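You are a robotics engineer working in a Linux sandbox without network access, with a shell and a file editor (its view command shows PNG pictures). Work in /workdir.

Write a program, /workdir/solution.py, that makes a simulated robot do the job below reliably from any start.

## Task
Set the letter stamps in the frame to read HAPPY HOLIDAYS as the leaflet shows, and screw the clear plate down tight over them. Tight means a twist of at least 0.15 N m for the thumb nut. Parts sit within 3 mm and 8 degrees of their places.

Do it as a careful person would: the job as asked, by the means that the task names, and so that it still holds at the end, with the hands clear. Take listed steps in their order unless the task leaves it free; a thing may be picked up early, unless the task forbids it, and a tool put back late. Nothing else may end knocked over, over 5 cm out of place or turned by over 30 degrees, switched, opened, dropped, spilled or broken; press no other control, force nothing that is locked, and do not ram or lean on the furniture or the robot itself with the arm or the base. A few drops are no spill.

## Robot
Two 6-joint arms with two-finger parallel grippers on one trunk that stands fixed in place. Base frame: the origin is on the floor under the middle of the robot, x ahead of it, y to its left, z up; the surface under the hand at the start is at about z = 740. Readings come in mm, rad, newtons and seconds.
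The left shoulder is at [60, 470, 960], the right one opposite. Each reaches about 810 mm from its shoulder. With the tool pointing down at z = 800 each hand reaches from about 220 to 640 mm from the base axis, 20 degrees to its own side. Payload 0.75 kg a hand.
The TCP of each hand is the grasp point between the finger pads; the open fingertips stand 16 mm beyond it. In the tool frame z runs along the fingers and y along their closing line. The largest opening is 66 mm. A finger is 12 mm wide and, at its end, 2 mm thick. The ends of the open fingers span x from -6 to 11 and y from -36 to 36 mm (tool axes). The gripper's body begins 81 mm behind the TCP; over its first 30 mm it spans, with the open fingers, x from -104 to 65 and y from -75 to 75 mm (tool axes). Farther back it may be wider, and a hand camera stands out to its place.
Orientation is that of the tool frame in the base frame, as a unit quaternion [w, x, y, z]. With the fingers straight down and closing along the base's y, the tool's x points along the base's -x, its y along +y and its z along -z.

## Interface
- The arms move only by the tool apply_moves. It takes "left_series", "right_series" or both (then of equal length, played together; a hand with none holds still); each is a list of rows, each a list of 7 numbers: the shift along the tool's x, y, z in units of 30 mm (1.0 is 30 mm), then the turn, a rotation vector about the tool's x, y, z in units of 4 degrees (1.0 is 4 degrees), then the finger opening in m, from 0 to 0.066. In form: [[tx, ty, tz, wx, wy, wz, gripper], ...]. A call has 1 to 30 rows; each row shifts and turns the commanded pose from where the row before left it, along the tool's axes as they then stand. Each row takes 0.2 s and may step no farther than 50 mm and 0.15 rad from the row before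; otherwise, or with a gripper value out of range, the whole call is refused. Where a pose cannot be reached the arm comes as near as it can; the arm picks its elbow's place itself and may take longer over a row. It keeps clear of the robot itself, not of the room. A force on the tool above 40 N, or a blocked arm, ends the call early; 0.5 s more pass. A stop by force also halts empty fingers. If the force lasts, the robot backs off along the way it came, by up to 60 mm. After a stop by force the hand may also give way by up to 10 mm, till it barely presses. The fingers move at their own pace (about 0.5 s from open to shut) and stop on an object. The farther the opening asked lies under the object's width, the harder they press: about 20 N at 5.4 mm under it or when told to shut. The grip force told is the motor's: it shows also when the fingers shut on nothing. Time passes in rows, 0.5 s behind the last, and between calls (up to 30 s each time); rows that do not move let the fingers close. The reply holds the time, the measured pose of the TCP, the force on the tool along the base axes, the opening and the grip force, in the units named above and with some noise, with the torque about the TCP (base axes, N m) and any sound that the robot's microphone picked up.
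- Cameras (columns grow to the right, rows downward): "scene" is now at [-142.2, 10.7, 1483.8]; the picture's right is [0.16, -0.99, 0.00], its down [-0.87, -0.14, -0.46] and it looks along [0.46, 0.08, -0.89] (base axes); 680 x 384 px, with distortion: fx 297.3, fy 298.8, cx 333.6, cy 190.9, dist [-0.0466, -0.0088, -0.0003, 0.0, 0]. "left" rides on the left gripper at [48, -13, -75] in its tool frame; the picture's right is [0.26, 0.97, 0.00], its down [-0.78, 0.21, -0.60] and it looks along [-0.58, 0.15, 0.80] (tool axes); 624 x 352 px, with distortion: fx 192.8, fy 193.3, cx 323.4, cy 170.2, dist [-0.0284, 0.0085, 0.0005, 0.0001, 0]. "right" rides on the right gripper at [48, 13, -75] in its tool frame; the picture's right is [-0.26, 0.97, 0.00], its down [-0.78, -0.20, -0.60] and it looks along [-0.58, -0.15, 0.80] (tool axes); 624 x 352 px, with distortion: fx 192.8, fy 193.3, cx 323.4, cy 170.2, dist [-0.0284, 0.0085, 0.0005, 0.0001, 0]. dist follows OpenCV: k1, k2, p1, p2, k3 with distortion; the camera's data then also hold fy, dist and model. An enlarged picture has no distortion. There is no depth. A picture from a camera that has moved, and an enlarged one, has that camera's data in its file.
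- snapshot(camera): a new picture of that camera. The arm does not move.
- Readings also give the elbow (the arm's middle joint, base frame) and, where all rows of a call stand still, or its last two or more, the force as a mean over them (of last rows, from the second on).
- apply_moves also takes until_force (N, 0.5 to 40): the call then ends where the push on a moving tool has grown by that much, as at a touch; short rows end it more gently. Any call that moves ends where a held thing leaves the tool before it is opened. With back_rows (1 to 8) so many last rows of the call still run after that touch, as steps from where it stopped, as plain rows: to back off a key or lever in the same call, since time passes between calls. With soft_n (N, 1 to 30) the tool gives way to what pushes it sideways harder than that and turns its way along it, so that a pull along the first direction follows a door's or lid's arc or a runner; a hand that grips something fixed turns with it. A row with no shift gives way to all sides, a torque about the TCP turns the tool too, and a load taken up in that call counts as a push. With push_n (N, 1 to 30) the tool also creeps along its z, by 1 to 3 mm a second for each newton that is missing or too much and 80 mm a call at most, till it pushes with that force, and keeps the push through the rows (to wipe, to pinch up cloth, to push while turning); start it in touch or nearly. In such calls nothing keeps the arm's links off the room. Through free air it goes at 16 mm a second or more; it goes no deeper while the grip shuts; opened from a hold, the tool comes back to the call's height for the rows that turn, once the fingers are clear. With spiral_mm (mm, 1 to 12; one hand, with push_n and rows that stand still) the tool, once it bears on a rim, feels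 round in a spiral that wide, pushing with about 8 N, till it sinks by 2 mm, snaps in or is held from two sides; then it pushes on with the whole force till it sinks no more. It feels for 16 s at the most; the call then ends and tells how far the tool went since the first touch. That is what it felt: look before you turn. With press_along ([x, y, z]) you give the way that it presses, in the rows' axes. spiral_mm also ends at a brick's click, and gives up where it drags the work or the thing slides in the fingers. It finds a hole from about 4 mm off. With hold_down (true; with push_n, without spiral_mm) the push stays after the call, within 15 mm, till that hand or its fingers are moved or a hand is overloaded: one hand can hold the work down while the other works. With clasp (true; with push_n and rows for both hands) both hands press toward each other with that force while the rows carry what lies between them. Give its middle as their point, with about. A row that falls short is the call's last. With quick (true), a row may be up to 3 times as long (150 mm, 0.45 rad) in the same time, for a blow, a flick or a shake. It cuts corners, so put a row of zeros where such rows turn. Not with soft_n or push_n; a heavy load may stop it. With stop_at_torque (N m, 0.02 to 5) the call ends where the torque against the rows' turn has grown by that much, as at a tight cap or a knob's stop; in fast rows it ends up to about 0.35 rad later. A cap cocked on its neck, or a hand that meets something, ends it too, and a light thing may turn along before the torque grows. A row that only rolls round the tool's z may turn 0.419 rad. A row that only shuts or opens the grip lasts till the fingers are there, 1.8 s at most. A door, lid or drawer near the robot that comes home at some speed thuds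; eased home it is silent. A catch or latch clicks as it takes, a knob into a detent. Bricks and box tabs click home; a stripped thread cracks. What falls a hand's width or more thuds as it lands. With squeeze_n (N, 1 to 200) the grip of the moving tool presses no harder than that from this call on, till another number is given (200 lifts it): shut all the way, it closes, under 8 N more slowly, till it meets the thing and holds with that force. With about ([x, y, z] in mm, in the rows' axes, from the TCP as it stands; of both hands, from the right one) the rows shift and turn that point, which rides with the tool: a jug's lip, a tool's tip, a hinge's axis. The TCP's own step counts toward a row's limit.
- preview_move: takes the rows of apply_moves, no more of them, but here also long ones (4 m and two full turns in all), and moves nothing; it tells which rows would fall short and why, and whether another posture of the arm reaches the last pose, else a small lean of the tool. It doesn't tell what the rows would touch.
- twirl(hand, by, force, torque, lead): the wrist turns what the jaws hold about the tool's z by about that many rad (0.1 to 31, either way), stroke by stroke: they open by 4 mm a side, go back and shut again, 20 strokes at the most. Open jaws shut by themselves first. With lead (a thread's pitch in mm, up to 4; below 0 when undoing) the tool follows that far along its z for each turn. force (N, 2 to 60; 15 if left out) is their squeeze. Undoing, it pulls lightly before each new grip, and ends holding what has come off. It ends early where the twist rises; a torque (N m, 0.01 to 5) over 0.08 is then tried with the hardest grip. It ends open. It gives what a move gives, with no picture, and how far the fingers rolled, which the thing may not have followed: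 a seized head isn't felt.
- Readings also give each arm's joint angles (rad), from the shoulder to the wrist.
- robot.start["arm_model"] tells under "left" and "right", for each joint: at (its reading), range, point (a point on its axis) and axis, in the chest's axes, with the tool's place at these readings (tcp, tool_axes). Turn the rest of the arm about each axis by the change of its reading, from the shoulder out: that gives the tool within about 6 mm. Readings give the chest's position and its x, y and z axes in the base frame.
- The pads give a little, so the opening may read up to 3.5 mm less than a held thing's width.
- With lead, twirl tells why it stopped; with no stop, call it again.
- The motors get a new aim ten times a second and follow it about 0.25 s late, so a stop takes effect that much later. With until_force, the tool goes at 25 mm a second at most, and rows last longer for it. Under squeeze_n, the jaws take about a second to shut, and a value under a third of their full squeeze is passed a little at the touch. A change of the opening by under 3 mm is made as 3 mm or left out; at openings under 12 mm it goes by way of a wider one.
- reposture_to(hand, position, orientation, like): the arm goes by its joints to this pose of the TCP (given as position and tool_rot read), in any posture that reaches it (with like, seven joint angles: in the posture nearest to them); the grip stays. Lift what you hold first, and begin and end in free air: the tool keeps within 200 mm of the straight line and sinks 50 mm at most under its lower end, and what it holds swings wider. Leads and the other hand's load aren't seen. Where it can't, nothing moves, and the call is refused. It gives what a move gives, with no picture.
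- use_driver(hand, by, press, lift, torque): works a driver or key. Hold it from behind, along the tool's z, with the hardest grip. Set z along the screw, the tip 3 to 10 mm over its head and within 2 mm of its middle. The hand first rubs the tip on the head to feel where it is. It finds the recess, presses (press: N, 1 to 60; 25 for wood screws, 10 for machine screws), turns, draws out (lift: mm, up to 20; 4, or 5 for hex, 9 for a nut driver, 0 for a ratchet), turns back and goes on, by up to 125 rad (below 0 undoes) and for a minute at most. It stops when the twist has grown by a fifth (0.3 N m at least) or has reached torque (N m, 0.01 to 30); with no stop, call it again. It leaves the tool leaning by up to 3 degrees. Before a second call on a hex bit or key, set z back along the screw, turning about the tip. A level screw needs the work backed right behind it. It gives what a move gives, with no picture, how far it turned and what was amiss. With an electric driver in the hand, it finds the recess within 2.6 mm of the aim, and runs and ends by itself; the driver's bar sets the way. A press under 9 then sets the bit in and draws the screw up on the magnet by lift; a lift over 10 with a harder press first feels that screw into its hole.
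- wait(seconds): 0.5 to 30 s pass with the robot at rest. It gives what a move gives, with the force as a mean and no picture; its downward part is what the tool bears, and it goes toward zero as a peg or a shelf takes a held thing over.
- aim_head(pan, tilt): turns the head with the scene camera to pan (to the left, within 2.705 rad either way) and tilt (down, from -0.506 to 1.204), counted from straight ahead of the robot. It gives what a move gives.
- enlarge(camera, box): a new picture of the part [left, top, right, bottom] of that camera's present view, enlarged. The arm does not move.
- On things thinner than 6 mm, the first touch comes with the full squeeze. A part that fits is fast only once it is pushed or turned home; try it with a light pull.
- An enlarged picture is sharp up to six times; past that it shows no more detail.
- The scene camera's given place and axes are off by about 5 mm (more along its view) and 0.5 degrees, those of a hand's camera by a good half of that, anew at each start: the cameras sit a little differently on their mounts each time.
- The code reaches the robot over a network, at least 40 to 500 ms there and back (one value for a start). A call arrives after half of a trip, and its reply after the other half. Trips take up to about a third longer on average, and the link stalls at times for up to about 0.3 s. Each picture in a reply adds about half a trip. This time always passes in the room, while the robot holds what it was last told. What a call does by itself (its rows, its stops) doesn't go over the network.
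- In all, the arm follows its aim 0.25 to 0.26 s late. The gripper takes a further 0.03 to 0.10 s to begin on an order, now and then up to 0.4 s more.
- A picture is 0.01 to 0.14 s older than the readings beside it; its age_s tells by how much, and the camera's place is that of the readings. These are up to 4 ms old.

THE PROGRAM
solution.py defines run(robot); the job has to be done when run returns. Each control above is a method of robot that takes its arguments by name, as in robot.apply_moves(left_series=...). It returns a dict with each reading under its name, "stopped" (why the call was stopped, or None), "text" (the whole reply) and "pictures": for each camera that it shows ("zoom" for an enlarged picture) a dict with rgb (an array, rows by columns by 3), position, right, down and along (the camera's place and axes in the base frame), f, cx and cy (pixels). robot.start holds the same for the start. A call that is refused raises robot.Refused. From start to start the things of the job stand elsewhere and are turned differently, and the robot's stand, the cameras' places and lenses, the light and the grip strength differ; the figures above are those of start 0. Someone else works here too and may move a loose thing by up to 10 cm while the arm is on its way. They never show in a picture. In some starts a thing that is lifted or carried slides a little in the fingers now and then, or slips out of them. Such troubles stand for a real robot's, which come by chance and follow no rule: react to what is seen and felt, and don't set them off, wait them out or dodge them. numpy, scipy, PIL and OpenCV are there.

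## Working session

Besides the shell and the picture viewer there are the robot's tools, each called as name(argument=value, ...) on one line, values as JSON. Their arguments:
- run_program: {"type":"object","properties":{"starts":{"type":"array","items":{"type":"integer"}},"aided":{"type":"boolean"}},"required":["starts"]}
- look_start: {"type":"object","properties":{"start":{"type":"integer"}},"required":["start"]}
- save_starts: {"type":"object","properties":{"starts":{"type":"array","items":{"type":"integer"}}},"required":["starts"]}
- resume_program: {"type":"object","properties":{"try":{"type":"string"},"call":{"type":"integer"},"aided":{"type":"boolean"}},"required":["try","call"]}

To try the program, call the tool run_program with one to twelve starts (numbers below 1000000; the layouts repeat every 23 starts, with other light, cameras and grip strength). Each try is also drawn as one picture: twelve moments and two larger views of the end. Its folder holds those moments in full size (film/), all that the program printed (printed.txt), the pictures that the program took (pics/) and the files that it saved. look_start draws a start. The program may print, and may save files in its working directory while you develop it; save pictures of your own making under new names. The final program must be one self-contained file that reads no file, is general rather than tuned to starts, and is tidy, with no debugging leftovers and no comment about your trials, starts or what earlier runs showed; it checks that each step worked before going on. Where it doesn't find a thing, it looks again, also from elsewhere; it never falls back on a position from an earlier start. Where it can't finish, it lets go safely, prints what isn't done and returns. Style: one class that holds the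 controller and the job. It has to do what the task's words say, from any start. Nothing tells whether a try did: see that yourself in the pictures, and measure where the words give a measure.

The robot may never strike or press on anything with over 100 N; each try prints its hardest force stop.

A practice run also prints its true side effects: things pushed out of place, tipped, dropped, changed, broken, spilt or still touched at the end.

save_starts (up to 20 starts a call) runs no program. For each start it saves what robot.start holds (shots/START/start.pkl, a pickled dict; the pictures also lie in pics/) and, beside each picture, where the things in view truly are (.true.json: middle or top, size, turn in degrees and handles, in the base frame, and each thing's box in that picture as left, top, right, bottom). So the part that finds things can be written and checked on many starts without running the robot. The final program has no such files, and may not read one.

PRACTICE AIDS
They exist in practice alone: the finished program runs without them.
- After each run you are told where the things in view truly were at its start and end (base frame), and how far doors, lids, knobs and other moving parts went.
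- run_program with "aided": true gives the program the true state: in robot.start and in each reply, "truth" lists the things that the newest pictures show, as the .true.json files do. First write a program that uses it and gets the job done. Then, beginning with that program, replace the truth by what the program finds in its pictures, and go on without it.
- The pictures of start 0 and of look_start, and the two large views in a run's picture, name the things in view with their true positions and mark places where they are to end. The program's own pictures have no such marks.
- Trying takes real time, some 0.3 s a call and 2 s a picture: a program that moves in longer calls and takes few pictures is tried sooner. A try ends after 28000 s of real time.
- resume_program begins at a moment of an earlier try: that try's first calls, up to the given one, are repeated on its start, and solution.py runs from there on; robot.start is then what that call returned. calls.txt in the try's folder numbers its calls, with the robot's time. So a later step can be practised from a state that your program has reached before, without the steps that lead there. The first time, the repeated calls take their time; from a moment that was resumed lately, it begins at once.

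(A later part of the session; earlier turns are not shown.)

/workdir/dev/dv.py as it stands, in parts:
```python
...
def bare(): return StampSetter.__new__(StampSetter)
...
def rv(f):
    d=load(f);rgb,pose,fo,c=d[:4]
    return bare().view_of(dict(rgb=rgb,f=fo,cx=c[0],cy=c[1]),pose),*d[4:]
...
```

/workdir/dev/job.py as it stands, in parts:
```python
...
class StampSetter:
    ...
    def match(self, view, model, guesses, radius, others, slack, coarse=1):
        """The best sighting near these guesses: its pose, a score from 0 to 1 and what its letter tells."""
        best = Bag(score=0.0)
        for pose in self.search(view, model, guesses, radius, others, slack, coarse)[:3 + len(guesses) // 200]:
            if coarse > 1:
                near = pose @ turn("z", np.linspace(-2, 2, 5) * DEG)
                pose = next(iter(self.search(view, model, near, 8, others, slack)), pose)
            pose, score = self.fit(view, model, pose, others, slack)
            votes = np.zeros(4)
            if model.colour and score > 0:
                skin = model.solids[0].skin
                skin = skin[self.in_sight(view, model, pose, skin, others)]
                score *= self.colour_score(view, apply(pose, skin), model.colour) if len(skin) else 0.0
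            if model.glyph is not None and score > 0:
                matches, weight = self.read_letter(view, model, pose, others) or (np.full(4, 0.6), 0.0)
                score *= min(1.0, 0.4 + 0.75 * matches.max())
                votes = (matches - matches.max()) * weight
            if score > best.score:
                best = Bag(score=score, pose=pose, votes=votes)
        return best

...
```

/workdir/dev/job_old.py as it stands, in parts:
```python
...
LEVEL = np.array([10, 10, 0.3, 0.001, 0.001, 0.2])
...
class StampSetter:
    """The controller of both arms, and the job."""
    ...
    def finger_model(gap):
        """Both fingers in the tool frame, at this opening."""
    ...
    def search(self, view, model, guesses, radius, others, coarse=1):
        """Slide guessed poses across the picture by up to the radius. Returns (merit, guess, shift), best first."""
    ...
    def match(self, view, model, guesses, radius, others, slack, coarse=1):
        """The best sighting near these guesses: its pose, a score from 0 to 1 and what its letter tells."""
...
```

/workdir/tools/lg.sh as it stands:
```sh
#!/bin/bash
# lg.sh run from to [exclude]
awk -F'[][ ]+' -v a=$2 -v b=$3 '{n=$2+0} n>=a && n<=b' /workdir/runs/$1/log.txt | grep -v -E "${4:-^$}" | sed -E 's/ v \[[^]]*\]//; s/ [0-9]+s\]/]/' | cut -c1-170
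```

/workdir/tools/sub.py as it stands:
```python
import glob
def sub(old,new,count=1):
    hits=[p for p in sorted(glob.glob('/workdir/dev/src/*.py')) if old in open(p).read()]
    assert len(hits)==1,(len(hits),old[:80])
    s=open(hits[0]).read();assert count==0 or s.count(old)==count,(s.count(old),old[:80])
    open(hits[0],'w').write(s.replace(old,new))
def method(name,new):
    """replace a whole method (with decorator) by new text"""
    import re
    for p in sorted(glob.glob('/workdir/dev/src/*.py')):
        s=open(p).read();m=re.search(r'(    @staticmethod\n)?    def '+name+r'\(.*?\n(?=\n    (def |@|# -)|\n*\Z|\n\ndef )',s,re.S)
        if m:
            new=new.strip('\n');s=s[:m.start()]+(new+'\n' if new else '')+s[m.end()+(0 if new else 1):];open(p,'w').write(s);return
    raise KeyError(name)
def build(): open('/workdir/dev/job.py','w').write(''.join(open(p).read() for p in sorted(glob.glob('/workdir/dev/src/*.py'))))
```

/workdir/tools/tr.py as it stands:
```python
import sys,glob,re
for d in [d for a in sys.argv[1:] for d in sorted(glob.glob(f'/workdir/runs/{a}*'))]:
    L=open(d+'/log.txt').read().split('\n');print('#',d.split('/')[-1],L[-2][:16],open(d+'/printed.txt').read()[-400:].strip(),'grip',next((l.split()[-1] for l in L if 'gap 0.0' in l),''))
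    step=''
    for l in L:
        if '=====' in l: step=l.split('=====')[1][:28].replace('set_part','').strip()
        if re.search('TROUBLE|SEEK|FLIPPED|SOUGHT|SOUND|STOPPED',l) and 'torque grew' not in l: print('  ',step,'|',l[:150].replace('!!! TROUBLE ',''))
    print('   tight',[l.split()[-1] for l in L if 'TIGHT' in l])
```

run_program(starts=[12,13,14,15,16,17,18,19,20,21,22])

```text
start 12: the program ran to its end; ended at 1728 s after 889 calls; force stops 0; side effects: none; picture: runs/032_start12/film.png
truly, at the start (base frame, mm): stamp frame middle [528.0, 21.0, 764.0], turned -90.0 degrees; red letter stamp middle [309.0, 123.0, 755.0], turned -147.0 degrees; red letter stamp middle [600.0, 304.0, 764.0], turned -90.0 degrees; blue letter stamp middle [600.0, 256.0, 764.0], turned -90.0 degrees; green letter stamp middle [392.0, 365.0, 755.0], turned 53.0 degrees; green letter stamp middle [656.0, 439.0, 755.0], turned -84.0 degrees; yellow letter stamp middle [550.0, 304.0, 764.0], turned -90.0 degrees; purple letter stamp middle [550.0, 256.0, 764.0], turned -90.0 degrees; orange letter stamp middle [622.0, 80.0, 755.0], turned -166.0 degrees; pink letter stamp middle [403.0, 118.0, 755.0], turned -103.0 degrees; pink letter stamp middle [500.0, 304.0, 764.0], turned -90.0 degrees; teal letter stamp middle [500.0, 256.0, 764.0], turned -90.0 degrees; brown letter stamp middle [675.0, 339.0, 755.0], turned -52.0 degrees; brown letter stamp middle [449.0, -101.0, 755.0], turned 66.0 degrees; clear keeper plate middle [609.0, -286.0, 774.0], turned -93.0 degrees; thumb nut middle [504.0, -353.0, 755.0], turned -58.0 degrees
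truly, at the end (base frame, mm): stamp frame middle [338.0, 29.0, 764.0], turned -88.0 degrees; red letter stamp middle [320.0, -3.0, 757.0], turned -88.0 degrees; blue letter stamp middle [319.0, 18.0, 757.0], turned -88.0 degrees; green letter stamp middle [357.0, 72.0, 757.0], turned -88.0 degrees; green letter stamp middle [316.0, 102.0, 757.0], turned -88.0 degrees; yellow letter stamp middle [318.0, 39.0, 757.0], turned 92.0 degrees; purple letter stamp middle [317.0, 60.0, 757.0], turned -88.0 degrees; orange letter stamp middle [317.0, 81.0, 757.0], turned 92.0 degrees; pink letter stamp middle [359.0, 9.0, 757.0], turned -88.0 degrees; pink letter stamp middle [359.0, 30.0, 757.0], turned -88.0 degrees; teal letter stamp middle [321.0, -45.0, 757.0], turned -87.0 degrees; brown letter stamp middle [321.0, -24.0, 757.0], turned -88.0 degrees; brown letter stamp middle [360.0, -12.0, 757.0], turned -88.0 degrees; clear keeper plate middle [338.0, 28.0, 786.0], turned 92.0 degrees; thumb nut middle [334.0, 129.0, 784.0], turned -169.0 degrees; thumb nut middle [342.0, -71.0, 784.0], turned 162.0 degrees
Done. Twist on the nuts: 0.25 N m, 0.23 N m

start 13: the program ran to its end; ended at 1233 s after 677 calls; force stops 0; side effects: none; picture: runs/032_start13/film.png
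truly, at the start (base frame, mm): stamp frame middle [524.0, 13.0, 764.0], turned 8.0 degrees; red letter stamp middle [504.0, 447.0, 755.0], turned -99.0 degrees; red letter stamp middle [600.0, 304.0, 764.0], turned -90.0 degrees; blue letter stamp middle [600.0, 256.0, 764.0], turned -90.0 degrees; green letter stamp middle [637.0, 154.0, 755.0], turned 176.0 degrees; green letter stamp middle [432.0, 125.0, 755.0], turned 41.0 degrees; yellow letter stamp middle [550.0, 304.0, 764.0], turned -90.0 degrees; purple letter stamp middle [550.0, 256.0, 764.0], turned -90.0 degrees; orange letter stamp middle [350.0, 121.0, 755.0], turned 1.0 degrees; pink letter stamp middle [383.0, 260.0, 755.0], turned -173.0 degrees; pink letter stamp middle [500.0, 304.0, 764.0], turned -90.0 degrees; teal letter stamp middle [500.0, 256.0, 764.0], turned -90.0 degrees; brown letter stamp middle [432.0, 174.0, 755.0], turned -12.0 degrees; brown letter stamp middle [583.0, -83.0, 755.0], turned 76.0 degrees; clear keeper plate middle [564.0, -243.0, 774.0], turned -90.0 degrees; thumb nut middle [446.0, -391.0, 747.0], turned -44.0 degrees
truly, at the end (base frame, mm): stamp frame middle [346.0, 55.0, 764.0], turned -80.0 degrees; red letter stamp middle [331.0, 21.0, 757.0], turned -80.0 degrees; red letter stamp middle [361.0, 80.0, 757.0], turned -80.0 degrees; blue letter stamp middle [328.0, 41.0, 757.0], turned -80.0 degrees; green letter stamp middle [313.0, 124.0, 757.0], turned -80.0 degrees; green letter stamp middle [358.0, 100.0, 757.0], turned -80.0 degrees; yellow letter stamp middle [324.0, 62.0, 757.0], turned 100.0 degrees; purple letter stamp middle [320.0, 83.0, 757.0], turned -80.0 degrees; orange letter stamp middle [317.0, 103.0, 757.0], turned 100.0 degrees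; pink letter stamp middle [369.0, 38.0, 757.0], turned -80.0 degrees; pink letter stamp middle [365.0, 59.0, 757.0], turned -80.0 degrees; teal letter stamp middle [339.0, -20.0, 757.0], turned -79.0 degrees; brown letter stamp middle [372.0, 18.0, 757.0], turned -80.0 degrees; brown letter stamp middle [336.0, 0.0, 757.0], turned -80.0 degrees; clear keeper plate middle [346.0, 54.0, 786.0], turned -80.0 degrees; thumb nut middle [328.0, 154.0, 784.0], turned -148.0 degrees
Done. Twist on the nuts: 0.24 N m, 0.24 N m

start 14: the program ran to its end; ended at 1450 s after 721 calls; force stops 0; side effects: none; picture: runs/032_start14/film.png
truly, at the start (base frame, mm): stamp frame middle [578.0, 108.0, 764.0], turned -152.0 degrees; red letter stamp middle [410.0, 366.0, 755.0], turned -20.0 degrees; red letter stamp middle [650.0, 404.0, 764.0], turned -90.0 degrees; blue letter stamp middle [650.0, 356.0, 764.0], turned -90.0 degrees; green letter stamp middle [499.0, 545.0, 755.0], turned -107.0 degrees; green letter stamp middle [480.0, 373.0, 749.0], turned 114.0 degrees; yellow letter stamp middle [600.0, 404.0, 764.0], turned -90.0 degrees; purple letter stamp middle [600.0, 356.0, 764.0], turned -90.0 degrees; orange letter stamp middle [538.0, 514.0, 755.0], turned -54.0 degrees; pink letter stamp middle [712.0, 255.0, 755.0], turned -103.0 degrees; pink letter stamp middle [550.0, 404.0, 764.0], turned -90.0 degrees; teal letter stamp middle [550.0, 356.0, 764.0], turned -90.0 degrees; brown letter stamp middle [559.0, 241.0, 755.0], turned -82.0 degrees; brown letter stamp middle [406.0, -82.0, 755.0], turned -37.0 degrees; clear keeper plate middle [607.0, -135.0, 774.0], turned -87.0 degrees; thumb nut middle [441.0, -263.0, 747.0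], turned 37.0 degrees
truly, at the end (base frame, mm): stamp frame middle [316.0, 50.0, 764.0], turned -101.0 degrees; red letter stamp middle [340.0, 67.0, 757.0], turned -101.0 degrees; red letter stamp middle [290.0, 23.0, 757.0], turned -101.0 degrees; blue letter stamp middle [294.0, 44.0, 757.0], turned -101.0 degrees; green letter stamp middle [344.0, 88.0, 757.0], turned -101.0 degrees; green letter stamp middle [310.0, 126.0, 757.0], turned -101.0 degrees; yellow letter stamp middle [298.0, 64.0, 757.0], turned 79.0 degrees; purple letter stamp middle [302.0, 85.0, 757.0], turned -101.0 degrees; orange letter stamp middle [306.0, 106.0, 757.0], turned -101.0 degrees; pink letter stamp middle [332.0, 26.0, 757.0], turned -101.0 degrees; pink letter stamp middle [336.0, 47.0, 757.0], turned -101.0 degrees; teal letter stamp middle [282.0, -18.0, 757.0], turned -101.0 degrees; brown letter stamp middle [328.0, 5.0, 757.0], turned -102.0 degrees; brown letter stamp middle [286.0, 3.0, 757.0], turned -101.0 degrees; clear keeper plate middle [315.0, 50.0, 786.0], turned -101.0 degrees; thumb nut middle [297.0, -48.0, 784.0], turned 104.0 degrees
Done. Twist on the nuts: 0.23 N m, 0.27 N m

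start 15: the program ran to its end; ended at 1545 s after 840 calls; force stops 0; side effects: none; picture: runs/032_start15/film.png
truly, at the start (base frame, mm): stamp frame middle [572.0, -91.0, 764.0], turned -86.0 degrees; red letter stamp middle [326.0, 17.0, 755.0], turned -171.0 degrees; red letter stamp middle [600.0, 204.0, 764.0], turned -90.0 degrees; blue letter stamp middle [600.0, 156.0, 764.0], turned -90.0 degrees; green letter stamp middle [658.0, -238.0, 755.0], turned 41.0 degrees; green letter stamp middle [390.0, 289.0, 755.0], turned -101.0 degrees; yellow letter stamp middle [550.0, 204.0, 764.0], turned -90.0 degrees; purple letter stamp middle [550.0, 156.0, 764.0], turned -90.0 degrees; orange letter stamp middle [403.0, 249.0, 755.0], turned -114.0 degrees; pink letter stamp middle [456.0, 305.0, 755.0], turned -55.0 degrees; pink letter stamp middle [500.0, 204.0, 764.0], turned -90.0 degrees; teal letter stamp middle [500.0, 156.0, 764.0], turned -90.0 degrees; brown letter stamp middle [671.0, 184.0, 755.0], turned -90.0 degrees; brown letter stamp middle [398.0, -190.0, 755.0], turned 28.0 degrees; clear keeper plate middle [552.0, -338.0, 774.0], turned -90.0 degrees; thumb nut middle [460.0, -67.0, 747.0], turned -58.0 degrees
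truly, at the end (base frame, mm): stamp frame middle [340.0, 43.0, 764.0], turned -90.0 degrees; red letter stamp middle [321.0, 12.0, 757.0], turned -90.0 degrees; blue letter stamp middle [321.0, 33.0, 757.0], turned -89.0 degrees; green letter stamp middle [320.0, 117.0, 757.0], turned -90.0 degrees; green letter stamp middle [360.0, 85.0, 757.0], turned -90.0 degrees; yellow letter stamp middle [321.0, 53.0, 757.0], turned -90.0 degrees; purple letter stamp middle [321.0, 74.0, 757.0], turned -90.0 degrees; orange letter stamp middle [320.0, 95.0, 757.0], turned -90.0 degrees; pink letter stamp middle [361.0, 22.0, 757.0], turned -89.0 degrees; pink letter stamp middle [361.0, 43.0, 757.0], turned -89.0 degrees; teal letter stamp middle [321.0, -31.0, 757.0], turned -90.0 degrees; brown letter stamp middle [321.0, -9.0, 757.0], turned -90.0 degrees; brown letter stamp middle [361.0, 1.0, 757.0], turned -90.0 degrees; clear keeper plate middle [341.0, 44.0, 786.0], turned -90.0 degrees; thumb nut middle [340.0, 143.0, 784.0], turned -113.0 degrees; thumb nut middle [341.0, -57.0, 784.0], turned -157.0 degrees
Done. Twist on the nuts: 0.24 N m, 0.23 N m

start 16: the program ran to its end; ended at 2064 s after 874 calls; force stops 0; side effects: none; picture: runs/032_start16/film.png
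truly, at the start (base frame, mm): stamp frame middle [495.0, -28.0, 764.0], turned 180.0 degrees; red letter stamp middle [683.0, 353.0, 755.0], turned 142.0 degrees; red letter stamp middle [600.0, 204.0, 764.0], turned -90.0 degrees; blue letter stamp middle [600.0, 156.0, 764.0], turned -90.0 degrees; green letter stamp middle [402.0, 249.0, 755.0], turned -141.0 degrees; green letter stamp middle [662.0, 222.0, 755.0], turned 48.0 degrees; yellow letter stamp middle [550.0, 204.0, 764.0], turned -90.0 degrees; purple letter stamp middle [550.0, 156.0, 764.0], turned -90.0 degrees; orange letter stamp middle [482.0, -181.0, 755.0], turned 161.0 degrees; pink letter stamp middle [345.0, 22.0, 755.0], turned -173.0 degrees; pink letter stamp middle [500.0, 204.0, 764.0], turned -90.0 degrees; teal letter stamp middle [500.0, 156.0, 764.0], turned -90.0 degrees; brown letter stamp middle [419.0, 85.0, 755.0], turned 130.0 degrees; brown letter stamp middle [497.0, -323.0, 763.0], turned 48.0 degrees; clear keeper plate middle [580.0, -340.0, 774.0], turned -90.0 degrees; thumb nut middle [531.0, -156.0, 747.0], turned -54.0 degrees
truly, at the end (base frame, mm): stamp frame middle [329.0, 59.0, 764.0], turned 97.0 degrees; red letter stamp middle [345.0, 92.0, 757.0], turned 96.0 degrees; red letter stamp middle [312.0, 36.0, 757.0], turned 96.0 degrees; blue letter stamp middle [348.0, 71.0, 757.0], turned 97.0 degrees; green letter stamp middle [314.0, 15.0, 757.0], turned 97.0 degrees; green letter stamp middle [357.0, -12.0, 757.0], turned 96.0 degrees; yellow letter stamp middle [350.0, 50.0, 757.0], turned 96.0 degrees; purple letter stamp middle [353.0, 29.0, 757.0], turned 96.0 degrees; orange letter stamp middle [355.0, 9.0, 757.0], turned 97.0 degrees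; pink letter stamp middle [309.0, 56.0, 757.0], turned 96.0 degrees; pink letter stamp middle [307.0, 77.0, 757.0], turned 96.0 degrees; teal letter stamp middle [341.0, 134.0, 757.0], turned 96.0 degrees; brown letter stamp middle [305.0, 98.0, 757.0], turned 97.0 degrees; brown letter stamp middle [343.0, 113.0, 757.0], turned 96.0 degrees; clear keeper plate middle [330.0, 59.0, 786.0], turned 97.0 degrees; thumb nut middle [318.0, 158.0, 784.0], turned 1.0 degrees
Done. Twist on the nuts: 0.23 N m, 0.24 N m

start 17: the program ran to its end; ended at 1656 s after 890 calls; force stops 0; side effects: none; picture: runs/032_start17/film.png
truly, at the start (base frame, mm): stamp frame middle [504.0, 30.0, 764.0], turned 20.0 degrees; red letter stamp middle [425.0, 373.0, 755.0], turned 44.0 degrees; red letter stamp middle [600.0, 354.0, 764.0], turned -90.0 degrees; blue letter stamp middle [600.0, 306.0, 764.0], turned -90.0 degrees; green letter stamp middle [770.0, 348.0, 755.0], turned -114.0 degrees; green letter stamp middle [601.0, 192.0, 755.0], turned 30.0 degrees; yellow letter stamp middle [550.0, 354.0, 764.0], turned -90.0 degrees; purple letter stamp middle [550.0, 306.0, 764.0], turned -90.0 degrees; orange letter stamp middle [461.0, 512.0, 755.0], turned 160.0 degrees; pink letter stamp middle [423.0, 239.0, 755.0], turned 171.0 degrees; pink letter stamp middle [500.0, 354.0, 764.0], turned -90.0 degrees; teal letter stamp middle [500.0, 306.0, 764.0], turned -90.0 degrees; brown letter stamp middle [514.0, 180.0, 755.0], turned 48.0 degrees; brown letter stamp middle [681.0, -204.0, 755.0], turned -20.0 degrees; clear keeper plate middle [565.0, -225.0, 774.0], turned -90.0 degrees; thumb nut middle [467.0, -305.0, 755.0], turned -179.0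 degrees
truly, at the end (base frame, mm): stamp frame middle [346.0, 29.0, 764.0], turned 83.0 degrees; red letter stamp middle [370.0, 58.0, 757.0], turned 83.0 degrees; red letter stamp middle [323.0, 10.0, 757.0], turned 83.0 degrees; blue letter stamp middle [367.0, 37.0, 757.0], turned 83.0 degrees; green letter stamp middle [357.0, -46.0, 757.0], turned 83.0 degrees; green letter stamp middle [321.0, -11.0, 757.0], turned 83.0 degrees; yellow letter stamp middle [365.0, 16.0, 757.0], turned 83.0 degrees; purple letter stamp middle [362.0, -5.0, 757.0], turned 83.0 degrees; orange letter stamp middle [360.0, -26.0, 757.0], turned -97.0 degrees; pink letter stamp middle [329.0, 52.0, 757.0], turned 83.0 degrees; pink letter stamp middle [326.0, 32.0, 757.0], turned 83.0 degrees; teal letter stamp middle [374.0, 99.0, 757.0], turned 83.0 degrees; brown letter stamp middle [331.0, 73.0, 757.0], turned 83.0 degrees; brown letter stamp middle [372.0, 79.0, 757.0], turned 83.0 degrees; clear keeper plate middle [347.0, 29.0, 786.0], turned 83.0 degrees; thumb nut middle [334.0, -70.0, 784.0], turned -60.0 degrees
Done. Twist on the nuts: 0.23 N m, 0.24 N m

start 18: the program ran to its end; ended at 1526 s after 791 calls; force stops 0; side effects: none; picture: runs/032_start18/film.png
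truly, at the start (base frame, mm): stamp frame middle [553.0, 37.0, 764.0], turned -170.0 degrees; red letter stamp middle [574.0, 447.0, 755.0], turned -104.0 degrees; red letter stamp middle [600.0, 304.0, 764.0], turned -90.0 degrees; blue letter stamp middle [600.0, 256.0, 764.0], turned -90.0 degrees; green letter stamp middle [427.0, -125.0, 755.0], turned -151.0 degrees; green letter stamp middle [652.0, 130.0, 755.0], turned -50.0 degrees; yellow letter stamp middle [550.0, 304.0, 764.0], turned -90.0 degrees; purple letter stamp middle [550.0, 256.0, 764.0], turned -90.0 degrees; orange letter stamp middle [712.0, 350.0, 755.0], turned -131.0 degrees; pink letter stamp middle [533.0, 147.0, 755.0], turned -29.0 degrees; pink letter stamp middle [500.0, 304.0, 764.0], turned -90.0 degrees; teal letter stamp middle [500.0, 256.0, 764.0], turned -90.0 degrees; brown letter stamp middle [665.0, 290.0, 755.0], turned -134.0 degrees; brown letter stamp middle [393.0, -352.0, 755.0], turned -16.0 degrees; clear keeper plate middle [588.0, -277.0, 774.0], turned -95.0 degrees; thumb nut middle [370.0, -72.0, 747.0], turned -65.0 degrees
truly, at the end (base frame, mm): stamp frame middle [334.0, 48.0, 764.0], turned -97.0 degrees; red letter stamp middle [311.0, 19.0, 757.0], turned -97.0 degrees; red letter stamp middle [356.0, 66.0, 757.0], turned -97.0 degrees; blue letter stamp middle [313.0, 40.0, 757.0], turned -97.0 degrees; green letter stamp middle [359.0, 87.0, 757.0], turned -97.0 degrees; green letter stamp middle [324.0, 123.0, 757.0], turned -97.0 degrees; yellow letter stamp middle [316.0, 61.0, 757.0], turned 83.0 degrees; purple letter stamp middle [319.0, 81.0, 757.0], turned -97.0 degrees; orange letter stamp middle [321.0, 102.0, 757.0], turned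 -97.0 degrees; pink letter stamp middle [351.0, 24.0, 757.0], turned -98.0 degrees; pink letter stamp middle [354.0, 45.0, 757.0], turned -98.0 degrees; teal letter stamp middle [305.0, -23.0, 757.0], turned -97.0 degrees; brown letter stamp middle [308.0, -2.0, 757.0], turned -97.0 degrees; brown letter stamp middle [349.0, 3.0, 757.0], turned -97.0 degrees; clear keeper plate middle [334.0, 47.0, 786.0], turned -97.0 degrees; thumb nut middle [322.0, -52.0, 784.0], turned -16.0 degrees
Done. Twist on the nuts: 0.23 N m, 0.23 N m

start 19: the program ran to its end; ended at 2509 s after 1149 calls; force stops 0; side effects: none; picture: runs/032_start19/film.png
truly, at the start (base frame, mm): stamp frame middle [490.0, 84.0, 764.0], turned -9.0 degrees; red letter stamp middle [705.0, 380.0, 755.0], turned 124.0 degrees; red letter stamp middle [600.0, 354.0, 764.0], turned -90.0 degrees; blue letter stamp middle [600.0, 306.0, 764.0], turned -90.0 degrees; green letter stamp middle [651.0, 180.0, 755.0], turned -166.0 degrees; green letter stamp middle [658.0, 343.0, 755.0], turned -171.0 degrees; yellow letter stamp middle [550.0, 354.0, 764.0], turned -90.0 degrees; purple letter stamp middle [550.0, 306.0, 764.0], turned -90.0 degrees; orange letter stamp middle [435.0, 516.0, 755.0], turned -126.0 degrees; pink letter stamp middle [442.0, 212.0, 755.0], turned -14.0 degrees; pink letter stamp middle [500.0, 354.0, 764.0], turned -90.0 degrees; teal letter stamp middle [500.0, 306.0, 764.0], turned -90.0 degrees; brown letter stamp middle [306.0, 280.0, 755.0], turned -145.0 degrees; brown letter stamp middle [404.0, -90.0, 755.0], turned -161.0 degrees; clear keeper plate middle [554.0, -228.0, 774.0], turned -85.0 degrees; thumb nut middle [342.0,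 -43.0, 747.0], turned -84.0 degrees
truly, at the end (base frame, mm): stamp frame middle [490.0, 84.0, 764.0], turned -9.0 degrees; red letter stamp middle [705.0, 380.0, 755.0], turned 124.0 degrees; red letter stamp middle [600.0, 354.0, 764.0], turned -90.0 degrees; blue letter stamp middle [600.0, 306.0, 764.0], turned -90.0 degrees; green letter stamp middle [651.0, 180.0, 755.0], turned -166.0 degrees; green letter stamp middle [658.0, 343.0, 755.0], turned -171.0 degrees; yellow letter stamp middle [550.0, 354.0, 764.0], turned -90.0 degrees; purple letter stamp middle [550.0, 306.0, 764.0], turned -90.0 degrees; orange letter stamp middle [435.0, 516.0, 755.0], turned -126.0 degrees; pink letter stamp middle [442.0, 212.0, 755.0], turned -14.0 degrees; pink letter stamp middle [500.0, 354.0, 764.0], turned -90.0 degrees; teal letter stamp middle [500.0, 306.0, 764.0], turned -90.0 degrees; brown letter stamp middle [306.0, 280.0, 755.0], turned -145.0 degrees; brown letter stamp middle [404.0, -90.0, 755.0], turned -161.0 degrees; clear keeper plate middle [554.0, -228.0, 774.0], turned -85.0 degrees; thumb nut middle [342.0, -43.0, 747.0], turned -84.0 degrees
Stopped, as things were moved meanwhile. Not done: stamp H, stamp A, stamp P, stamp P, stamp Y, stamp H, stamp O, stamp L, stamp I, stamp D, stamp A, stamp Y, stamp S, clear plate, thumb nut, thumb nut.

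start 20: the program ran to its end; ended at 1172 s after 514 calls; force stops 0; side effects: none; picture: runs/032_start20/film.png
truly, at the start (base frame, mm): stamp frame middle [492.0, 52.0, 764.0], turned -179.0 degrees; red letter stamp middle [526.0, 534.0, 755.0], turned -157.0 degrees; red letter stamp middle [600.0, 354.0, 764.0], turned -90.0 degrees; blue letter stamp middle [600.0, 306.0, 764.0], turned -90.0 degrees; green letter stamp middle [675.0, 404.0, 755.0], turned -35.0 degrees; green letter stamp middle [485.0, 462.0, 749.0], turned 96.0 degrees; yellow letter stamp middle [550.0, 354.0, 764.0], turned -90.0 degrees; purple letter stamp middle [550.0, 306.0, 764.0], turned -90.0 degrees; orange letter stamp middle [443.0, 154.0, 755.0], turned -131.0 degrees; pink letter stamp middle [432.0, 318.0, 755.0], turned -82.0 degrees; pink letter stamp middle [500.0, 354.0, 764.0], turned -90.0 degrees; teal letter stamp middle [500.0, 306.0, 764.0], turned -90.0 degrees; brown letter stamp middle [595.0, 190.0, 755.0], turned -165.0 degrees; brown letter stamp middle [571.0, 130.0, 755.0], turned 63.0 degrees; clear keeper plate middle [622.0, -145.0, 774.0], turned -89.0 degrees; thumb nut middle [567.0, -358.0, 747.0], turned -140.0 degrees
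truly, at the end (base frame, mm): stamp frame middle [336.0, 41.0, 764.0], turned -96.0 degrees; red letter stamp middle [358.0, 60.0, 757.0], turned -95.0 degrees; red letter stamp middle [600.0, 354.0, 764.0], turned -90.0 degrees; blue letter stamp middle [297.0, 332.0, 755.0], turned 0.0 degrees; green letter stamp middle [359.0, 81.0, 757.0], turned -95.0 degrees; green letter stamp middle [323.0, 116.0, 757.0], turned -95.0 degrees; yellow letter stamp middle [550.0, 354.0, 764.0], turned -90.0 degrees; purple letter stamp middle [550.0, 306.0, 764.0], turned -90.0 degrees; orange letter stamp middle [321.0, 95.0, 757.0], turned -95.0 degrees; pink letter stamp middle [354.0, 18.0, 757.0], turned -95.0 degrees; pink letter stamp middle [356.0, 39.0, 757.0], turned -95.0 degrees; teal letter stamp middle [379.0, 332.0, 755.0], turned 0.0 degrees; brown letter stamp middle [352.0, -3.0, 757.0], turned -94.0 degrees; brown letter stamp middle [571.0, 130.0, 755.0], turned 63.0 degrees; clear keeper plate middle [622.0, -145.0, 774.0], turned -89.0 degrees; thumb nut middle [567.0, -358.0, 747.0], turned -140.0 degrees
Stopped, as no grasp leads to its place. Not done: stamp L, stamp I, stamp D, stamp A, stamp Y, stamp S, clear plate, thumb nut, thumb nut.

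start 21: the program ran to its end; ended at 1520 s after 712 calls; force stops 0; side effects: none; picture: runs/032_start21/film.png
truly, at the start (base frame, mm): stamp frame middle [501.0, 28.0, 764.0], turned -14.0 degrees; red letter stamp middle [435.0, 158.0, 755.0], turned -117.0 degrees; red letter stamp middle [600.0, 304.0, 764.0], turned -90.0 degrees; blue letter stamp middle [600.0, 256.0, 764.0], turned -90.0 degrees; green letter stamp middle [646.0, -87.0, 755.0], turned -138.0 degrees; green letter stamp middle [443.0, 258.0, 755.0], turned -40.0 degrees; yellow letter stamp middle [550.0, 304.0, 764.0], turned -90.0 degrees; purple letter stamp middle [550.0, 256.0, 764.0], turned -90.0 degrees; orange letter stamp middle [547.0, 135.0, 755.0], turned -18.0 degrees; pink letter stamp middle [705.0, 410.0, 755.0], turned 16.0 degrees; pink letter stamp middle [500.0, 304.0, 764.0], turned -90.0 degrees; teal letter stamp middle [500.0, 256.0, 764.0], turned -90.0 degrees; brown letter stamp middle [722.0, 281.0, 755.0], turned -40.0 degrees; brown letter stamp middle [724.0, -296.0, 755.0], turned -149.0 degrees; clear keeper plate middle [580.0, -240.0, 774.0], turned -90.0 degrees; thumb nut middle [424.0, -306.0, 747.0], turned -4.0 degrees
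truly, at the end (base frame, mm): stamp frame middle [352.0, 45.0, 764.0], turned -84.0 degrees; red letter stamp middle [369.0, 68.0, 757.0], turned -84.0 degrees; red letter stamp middle [335.0, 12.0, 757.0], turned -85.0 degrees; blue letter stamp middle [333.0, 33.0, 757.0], turned -84.0 degrees; green letter stamp middle [324.0, 116.0, 757.0], turned -84.0 degrees; green letter stamp middle [367.0, 89.0, 757.0], turned -84.0 degrees; yellow letter stamp middle [330.0, 54.0, 757.0], turned -84.0 degrees; purple letter stamp middle [328.0, 75.0, 757.0], turned -84.0 degrees; orange letter stamp middle [327.0, 96.0, 757.0], turned 96.0 degrees; pink letter stamp middle [374.0, 26.0, 757.0], turned -84.0 degrees; pink letter stamp middle [371.0, 47.0, 757.0], turned -84.0 degrees; teal letter stamp middle [339.0, -30.0, 757.0], turned -84.0 degrees; brown letter stamp middle [337.0, -9.0, 757.0], turned -84.0 degrees; brown letter stamp middle [376.0, 6.0, 757.0], turned -83.0 degrees; clear keeper plate middle [351.0, 44.0, 786.0], turned -84.0 degrees; thumb nut middle [362.0, -54.0, 784.0], turned 90.0 degrees
Done. Twist on the nuts: 0.23 N m, 0.23 N m

start 22: the program ran to its end; ended at 1251 s after 706 calls; force stops 0; side effects: none; picture: runs/032_start22/film.png
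truly, at the start (base frame, mm): stamp frame middle [523.0, 28.0, 764.0], turned -27.0 degrees; red letter stamp middle [347.0, 225.0, 755.0], turned 110.0 degrees; red letter stamp middle [600.0, 304.0, 764.0], turned -90.0 degrees; blue letter stamp middle [600.0, 256.0, 764.0], turned -90.0 degrees; green letter stamp middle [755.0, 253.0, 755.0], turned 100.0 degrees; green letter stamp middle [380.0, 319.0, 755.0], turned 43.0 degrees; yellow letter stamp middle [550.0, 304.0, 764.0], turned -90.0 degrees; purple letter stamp middle [550.0, 256.0, 764.0], turned -90.0 degrees; orange letter stamp middle [681.0, 242.0, 755.0], turned 45.0 degrees; pink letter stamp middle [280.0, 350.0, 755.0], turned 119.0 degrees; pink letter stamp middle [500.0, 304.0, 764.0], turned -90.0 degrees; teal letter stamp middle [500.0, 256.0, 764.0], turned -90.0 degrees; brown letter stamp middle [637.0, 418.0, 755.0], turned 136.0 degrees; brown letter stamp middle [422.0, -226.0, 755.0], turned 7.0 degrees; clear keeper plate middle [588.0, -231.0, 774.0], turned -103.0 degrees; thumb nut middle [399.0, -166.0, 747.0], turned 97.0 degrees
truly, at the end (base frame, mm): stamp frame middle [334.0, 53.0, 764.0], turned -87.0 degrees; red letter stamp middle [316.0, 21.0, 757.0], turned -87.0 degrees; red letter stamp middle [353.0, 75.0, 757.0], turned -87.0 degrees; blue letter stamp middle [315.0, 42.0, 757.0], turned -87.0 degrees; green letter stamp middle [310.0, 125.0, 757.0], turned -87.0 degrees; green letter stamp middle [352.0, 96.0, 757.0], turned -87.0 degrees; yellow letter stamp middle [314.0, 63.0, 757.0], turned -87.0 degrees; purple letter stamp middle [313.0, 83.0, 757.0], turned -87.0 degrees; orange letter stamp middle [311.0, 104.0, 757.0], turned 94.0 degrees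; pink letter stamp middle [354.0, 54.0, 757.0], turned -87.0 degrees; teal letter stamp middle [318.0, -21.0, 757.0], turned -87.0 degrees; brown letter stamp middle [316.0, 0.0, 757.0], turned -88.0 degrees; brown letter stamp middle [356.0, 12.0, 757.0], turned -87.0 degrees; clear keeper plate middle [334.0, 52.0, 786.0], turned -87.0 degrees; thumb nut middle [339.0, -47.0, 784.0], turned -92.0 degrees; thumb nut middle [329.0, 153.0, 784.0], turned 118.0 degrees
Done. Twist on the nuts: 0.23 N m, 0.23 N m
```

```bash
cd /workdir; python3 tools/tr.py 032 | cut -c1-130 | awk '{k=$0; sub(/\[[0-9]+ [0-9]+s\]/,"",k); if(k==p){n++;next}; if(n)print "      (x" n+1 ")"; n=0; p=k; print}'
```

```text
# 032_start12 [886 1716s]  SEA Done. Twist on the nuts: 0.25 N m, 0.23 N m grip 33.4
   screw_on (-100.0, 0, 32) | [533 947s] STOPPED apply_moves stopped in row 4 (right hand): the held thing left the tool; the comm
   screw_on (-100.0, 0, 32) | [534 950s] it slipped out of the fingers
   screw_on (-100.0, 0, 32) | [550 973s]   FLIPPED [424.9, -270.4, 746.2] y24.3 t179.6
   screw_on (-100.0, 0, 32) | [572 1037s]   FLIPPED [417.7, 1.6, 746.3] y-16.0 t167.8
   screw_on (-100.0, 0, 32) | [577 1058s]   FLIPPED [419.3, -1.3, 740.9] y-16.1 t7.9
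   screw_on (-100.0, 0, 32) | [581 1069s]   FLIPPED [418.8, 1.9, 747.4] y-16.0 t179.0
   screw_on (-100.0, 0, 32) | [598 1111s]   FLIPPED [337.8, 260.3, 741.8] y-118.7 t172.2
   screw_on (-100.0, 0, 32) | [653 1250s] no grasp leads to its place
   screw_on (-100.0, 0, 32) | [666 1277s] STOPPED apply_moves stopped in row 6 (right hand): the held thing left the tool; the com
   screw_on (-100.0, 0, 32) | [667 1280s] it slipped out of the fingers
   tight ['0.25', '0.23']
# 032_start13 [674 1221s]  SEA Done. Twist on the nuts: 0.24 N m, 0.24 N m grip 32.7
   tight ['0.24', '0.24']
# 032_start14 [718 1437s]  SEA Done. Twist on the nuts: 0.23 N m, 0.27 N m grip 21.0
   stamp P (0.0, 20.0 | [182 364s] it does not go down
   stamp H (-73.5, -2 | [306 612s] it has turned in the fingers
   tight ['0.23', '0.27']
# 032_start15 [837 1533s]  SEA Done. Twist on the nuts: 0.24 N m, 0.23 N m grip 29.8
   haul_frame 12 | [86 181s] it is not where it was
   stamp P (0.0, 20.0 | [255 497s] it does not go down
      (x4)
   stamp D (10.5, -20 | [476 866s] the fingers are held up
   stamp Y (52.5, -20 | [568 1026s] it does not go down
   tight ['0.24', '0.23']
# 032_start16 [871 2050s]  SEA Done. Twist on the nuts: 0.23 N m, 0.24 N m grip 23.4
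   prepare | [82 197s] things were moved meanwhile
      (x2)
   tight ['0.23', '0.24']
# 032_start17 [887 1645s]  SEA Done. Twist on the nuts: 0.23 N m, 0.24 N m grip 33.0
   prepare | [85 177s] things were moved meanwhile
   stamp H (-73.5, -2 | [371 719s] the frame is not where it was
   stamp H (-73.5, -2 | [410 778s] it does not go down
      (x2)
   screw_on (100.0, 0, 32) | [793 1455s] it is held up
   tight ['0.23', '0.24']
# 032_start18 [788 1514s]  SEA Done. Twist on the nuts: 0.23 N m, 0.23 N m grip 23.8
   clear plate (0, 0, | [538 1000s] it does not go down
   screw_on (100.0, 0, 32) | [665 1266s] it is not where it was
   tight ['0.23', '0.23']
# 032_start19 [1149 2505s] !!! Stopped, as things were moved meanwhile. Not done: stamp H, stamp A, stamp P, stamp P, stamp Y, sta
   prepare | [83 176s] things were moved meanwhile
      (x14)
   tight []
# 032_start20 [512 1159s] !!!  Stopped, as no grasp leads to its place. Not done: stamp L, stamp I, stamp D, stamp A, stamp Y, sta
   prepare | [84 158s] things were moved meanwhile
   haul_frame 12 | [176 349s] STOPPED apply_moves stopped in row 19 (left hand): the held thing left the tool; the commanded pose 
   haul_frame 12 | [177 354s] stopped in row 19 (left hand): the held thing left the tool; the commanded pose is now the measured 
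   stamp A (-21.0, 20 | [273 540s] no grasp leads to its place
   stamp L (-31.5, -2 | [439 835s] no grasp leads to its place
      (x14)
   tight []
# 032_start21 [709 1507s]  SEA Done. Twist on the nuts: 0.23 N m, 0.23 N m grip 33.1
   prepare | [84 191s] things were moved meanwhile
   tight ['0.23', '0.23']
# 032_start22 [703 1239s]  SEA Done. Twist on the nuts: 0.23 N m, 0.23 N m grip 32.9
   clear plate (0, 0, | [487 837s] it does not go down
   tight ['0.23', '0.23']
```

```bash
cd /workdir; for s in 19 16 21; do echo "## $s"; tools/lg.sh 032_start$s 0 86 "settle|gap|fingers 0" | cut -c1-230 | grep -v "^\[[0-9]*\]   m[0-9]* frame" | head -24; grep -m1 -E "\] head" runs/032_start$s/log.txt | cut -c1-300; done
```

```text
## 19
[0] ===== prepare
[45]   m8 rack 0.78 [550.1, 316.8, 763.3] y87.1 t0.7 d [8.6, -4.4, -1.7] 3.1
[48]   m9 rack 0.68 [551.5, 328.2, 764.6] y87.4 t0.5 d [9.9, 6.9, -0.4] 2.8
[70]   m15 tray 0.67 [527.6, -226.0, 745.7] y-86.8 t1.0 d [-8.4, 6.1, -2.3] 2.3
[73]   m16 tray 0.65 [524.3, -228.4, 746.3] y-86.6 t1.3 d [-11.7, 3.7, -1.7] 2.2
[73] left off [ 0.17  0.05  0.08 -0.27  0.73 -2.03] mount [-0.4   0.53 11.18 -0.48  0.17 -0.09]
[73] right off [-0.14 -0.17  0.36  0.04  0.68 -1.75] mount [-0.33 -0.35 -0.56 -0.31  0.   -0.15]
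[73] head [-8.88  3.45 -8.86 -0.27  0.46  0.14] ['[487.3, 83.4, 757.6] y-9.4 t0.0', '[547.3, 329.1, 764.5] y89.7 t0.0', '[520.6, -231.4, 747.3] y-85.0 t0.0', '[707.4, 104
[83] SURVEY rack [534.5, 323.0, 778.4] y89.8 t0.6; leaflet [699.2, 105.1, 738.6] y-94.1 t0.0; clear plate [550.9, -228.1, 777.3] y95.0 t0.0; stamp H [648.0, 177.0, 763.0]
[83]   overview m17
[83] !!! TROUBLE things were moved meanwhile
[73 165s] head [-8.88  3.45 -8.86 -0.27  0.46  0.14] ['[487.3, 83.4, 757.6] y-9.4 t0.0', '[547.3, 329.1, 764.5] y89.7 t0.0', '[520.6, -231.4, 747.3] y-85.0 t0.0', '[707.4, 104.9, 740.7] y-94.1 t0.0']
## 16
[0] ===== prepare
[44]   m8 rack 0.70 [549.1, 195.6, 761.6] y86.0 t5.5 d [-3.3, 8.7, -3.4] 6.8
[47]   m9 rack 0.40 [513.5, 162.3, 754.7] y85.8 t3.3 d [-38.8, -24.6, -10.3] 5.4
[69]   m15 tray 0.35 [535.7, -333.4, 749.0] y-86.4 t4.6 d [13.6, -11.8, 1.0] 6.1
[72]   m16 tray 0.43 [540.7, -310.6, 748.5] y-87.7 t3.9 d [18.6, 11.0, 0.5] 4.8
[72] left off [-0.03 -0.05 -0.3  -3.49 -3.22 -2.43] mount [-0.16  0.32  1.43 -0.21  0.03 -0.12]
[72] right off [-1.64 -0.26  1.02 -0.13  2.24  2.06] mount [ 1.06  1.23 -6.01 -0.32 -0.44 -0.05]
[72] head [15.83 -0.82  2.99 -0.09  0.12  0.72] ['[497.8, -40.3, 757.3] y178.5 t0.0', '[553.9, 168.8, 765.2] y90.1 t0.0', '[540.9, -351.0, 748.5] y-91.9 t0.0', '[706.4, -
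[82] SURVEY tray [519.2, -340.0, 773.5] y-90.9 t0.3; leaflet [709.1, -35.2, 744.2] y-93.4 t0.1; clear plate [548.3, -338.4, 803.6] y88.9 t0.0; stamp H [667.5, 208.5, 763.
[82]   overview m17
[82] !!! TROUBLE things were moved meanwhile
[72 185s] head [15.83 -0.82  2.99 -0.09  0.12  0.72] ['[497.8, -40.3, 757.3] y178.5 t0.0', '[553.9, 168.8, 765.2] y90.1 t0.0', '[540.9, -351.0, 748.5] y-91.9 t0.0', '[706.4, -12.9, 744.5] y-90.7 t0.0']
## 21
[0] ===== prepare
[47]   m8 rack 0.65 [543.9, 272.0, 764.8] y93.1 t4.7 d [10.5, -10.3, -0.2] 5.5
[50]   m9 rack 0.34 [568.4, 296.1, 786.3] y92.7 t3.0 d [35.0, 13.8, 21.3] 3.9
[71]   m15 tray 0.41 [527.1, -234.1, 740.8] y-83.7 t1.9 d [-1.3, -6.1, -7.2] 6.8
[74]   m16 tray 0.35 [533.9, -244.4, 747.0] y-85.2 t3.7 d [5.5, -16.4, -1.0] 6.3
[74] left off [-1.74  0.24 -0.14  4.76 -0.34  0.35] mount [-1.21 -0.18  0.82  0.03  0.01 -0.34]
[74] right off [-1.08 -0.29  0.26  3.02  0.19  2.54] mount [-0.29  0.01  1.01 -0.04 -0.12  0.17]
[74] head [-2.19  0.89  6.72  0.26  0.43 -0.08] ['[500.0, 29.8, 757.6] y-14.7 t0.0', '[550.5, 281.2, 764.7] y89.7 t0.0', '[547.1, -237.8, 748.4] y-90.6 t0.0', '[694.5, 8.
[84] SURVEY frame [507.5, 29.8, 750.8] y-14.4 t0.1; rack [543.5, 274.0, 771.8] y89.7 t0.1; tray [532.6, -232.5, 763.1] y-90.2 t0.1; leaflet [702.4, 2.5, 736.4] y-92.1 t0.
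[84]   overview m17
[84] !!! TROUBLE things were moved meanwhile
[74 180s] head [-2.19  0.89  6.72  0.26  0.43 -0.08] ['[500.0, 29.8, 757.6] y-14.7 t0.0', '[550.5, 281.2, 764.7] y89.7 t0.0', '[547.1, -237.8, 748.4] y-90.6 t0.0', '[694.5, 8.6, 739.2] y-92.3 t0.1']
```

```bash
cd /workdir; cat > /tmp/e.py <<'E'
import sys; sys.path.insert(0,'/workdir/tools')
from sub import *
sub('''        for pose in self.search(view, model, guesses, radius, others, slack, coarse)[:3 + len(guesses) // 200]:
''','''        poses = self.search(view, model, guesses, radius, others, LEVEL if coarse > 1 else slack, coarse)
        for pose in poses[:3 + len(guesses) // 200]:
''')
build()
E
python3 /tmp/e.py; cd dev; cat > r9.py <<'E'
from dv import *
import job_old,re
cv2.setNumThreads(1)
S=bare();O=job_old.StampSetter.__new__(job_old.StampSetter)
for d in sorted(glob.glob('/workdir/runs/03[12]_*')):
    row=[]
    for n in(1,2):
        v,name,G,radius,slack,oth,lg,rg=rv(f'{d}/ov/{n}.pkl');m=S.finger_model((lg,rg)[n-1]);v.fingers=[1];T=G[2]
        for K in(O,S):
            a=K.match(v,m,G,radius,[],slack);row.append(f"{a.score:.2f} {(inv(T)@a.pose)[2,3]:5.1f}")
        row.append('|')
    print(d[-11:],*row)
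E
python3 r9.py
```

```text
031_start46 0.83  -1.6 0.83  -1.6 | 0.82  -1.1 0.82  -1.1 |
031_start47 0.82   2.4 0.82   2.4 | 0.84  -4.1 0.84  -4.1 |
031_start48 0.72   7.6 0.72   7.6 | 0.79   0.1 0.79   0.1 |
031_start49 0.80  -4.3 0.80  -4.3 | 0.80   0.8 0.80   0.8 |
031_start50 0.73  -2.3 0.73  -2.3 | 0.85  -1.0 0.85  -1.0 |
031_start51 0.77  -2.1 0.77  -2.1 | 0.80   1.6 0.80   1.6 |
031_start52 0.82  -0.1 0.82  -0.1 | 0.82   2.7 0.82   2.7 |
031_start53 0.84   0.7 0.84   0.7 | 0.84  -1.3 0.84  -1.3 |
031_start54 0.87  -1.5 0.87  -1.5 | 0.81  -4.1 0.81  -4.1 |
031_start55 0.82  -0.9 0.83  -0.9 | 0.85  -0.3 0.85  -0.3 |
031_start56 0.83  -1.0 0.83  -1.0 | 0.82  -4.6 0.82  -4.6 |
031_start57 0.74   2.6 0.74   2.6 | 0.84  -5.8 0.84  -5.8 |
032_start12 0.84  -0.4 0.84  -0.4 | 0.79  -0.2 0.79  -0.2 |
032_start13 0.80   0.6 0.80   0.6 | 0.79  -1.5 0.79  -1.5 |
032_start14 0.78  -3.4 0.78  -3.4 | 0.81  -2.7 0.81  -2.7 |
032_start15 0.81  -3.8 0.81  -3.8 | 0.77   1.1 0.77   1.1 |
032_start16 0.84  -0.9 0.84  -0.9 | 0.84   5.3 0.84   5.3 |
032_start17 0.79   0.4 0.79   0.4 | 0.80  -2.8 0.80  -2.8 |
032_start18 0.83  -1.0 0.83  -1.0 | 0.84   1.9 0.84   1.9 |
032_start19 0.85  -8.3 0.85  -8.3 | 0.84   0.2 0.84   0.2 |
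032_start20 0.80   0.3 0.80   0.3 | 0.83   1.7 0.83   1.7 |
032_start21 0.80  -0.5 0.80  -0.5 | 0.82  -0.6 0.82  -0.6 |
032_start22 0.82   3.5 0.82   3.5 | 0.82  -0.0 0.82  -0.0 |
```

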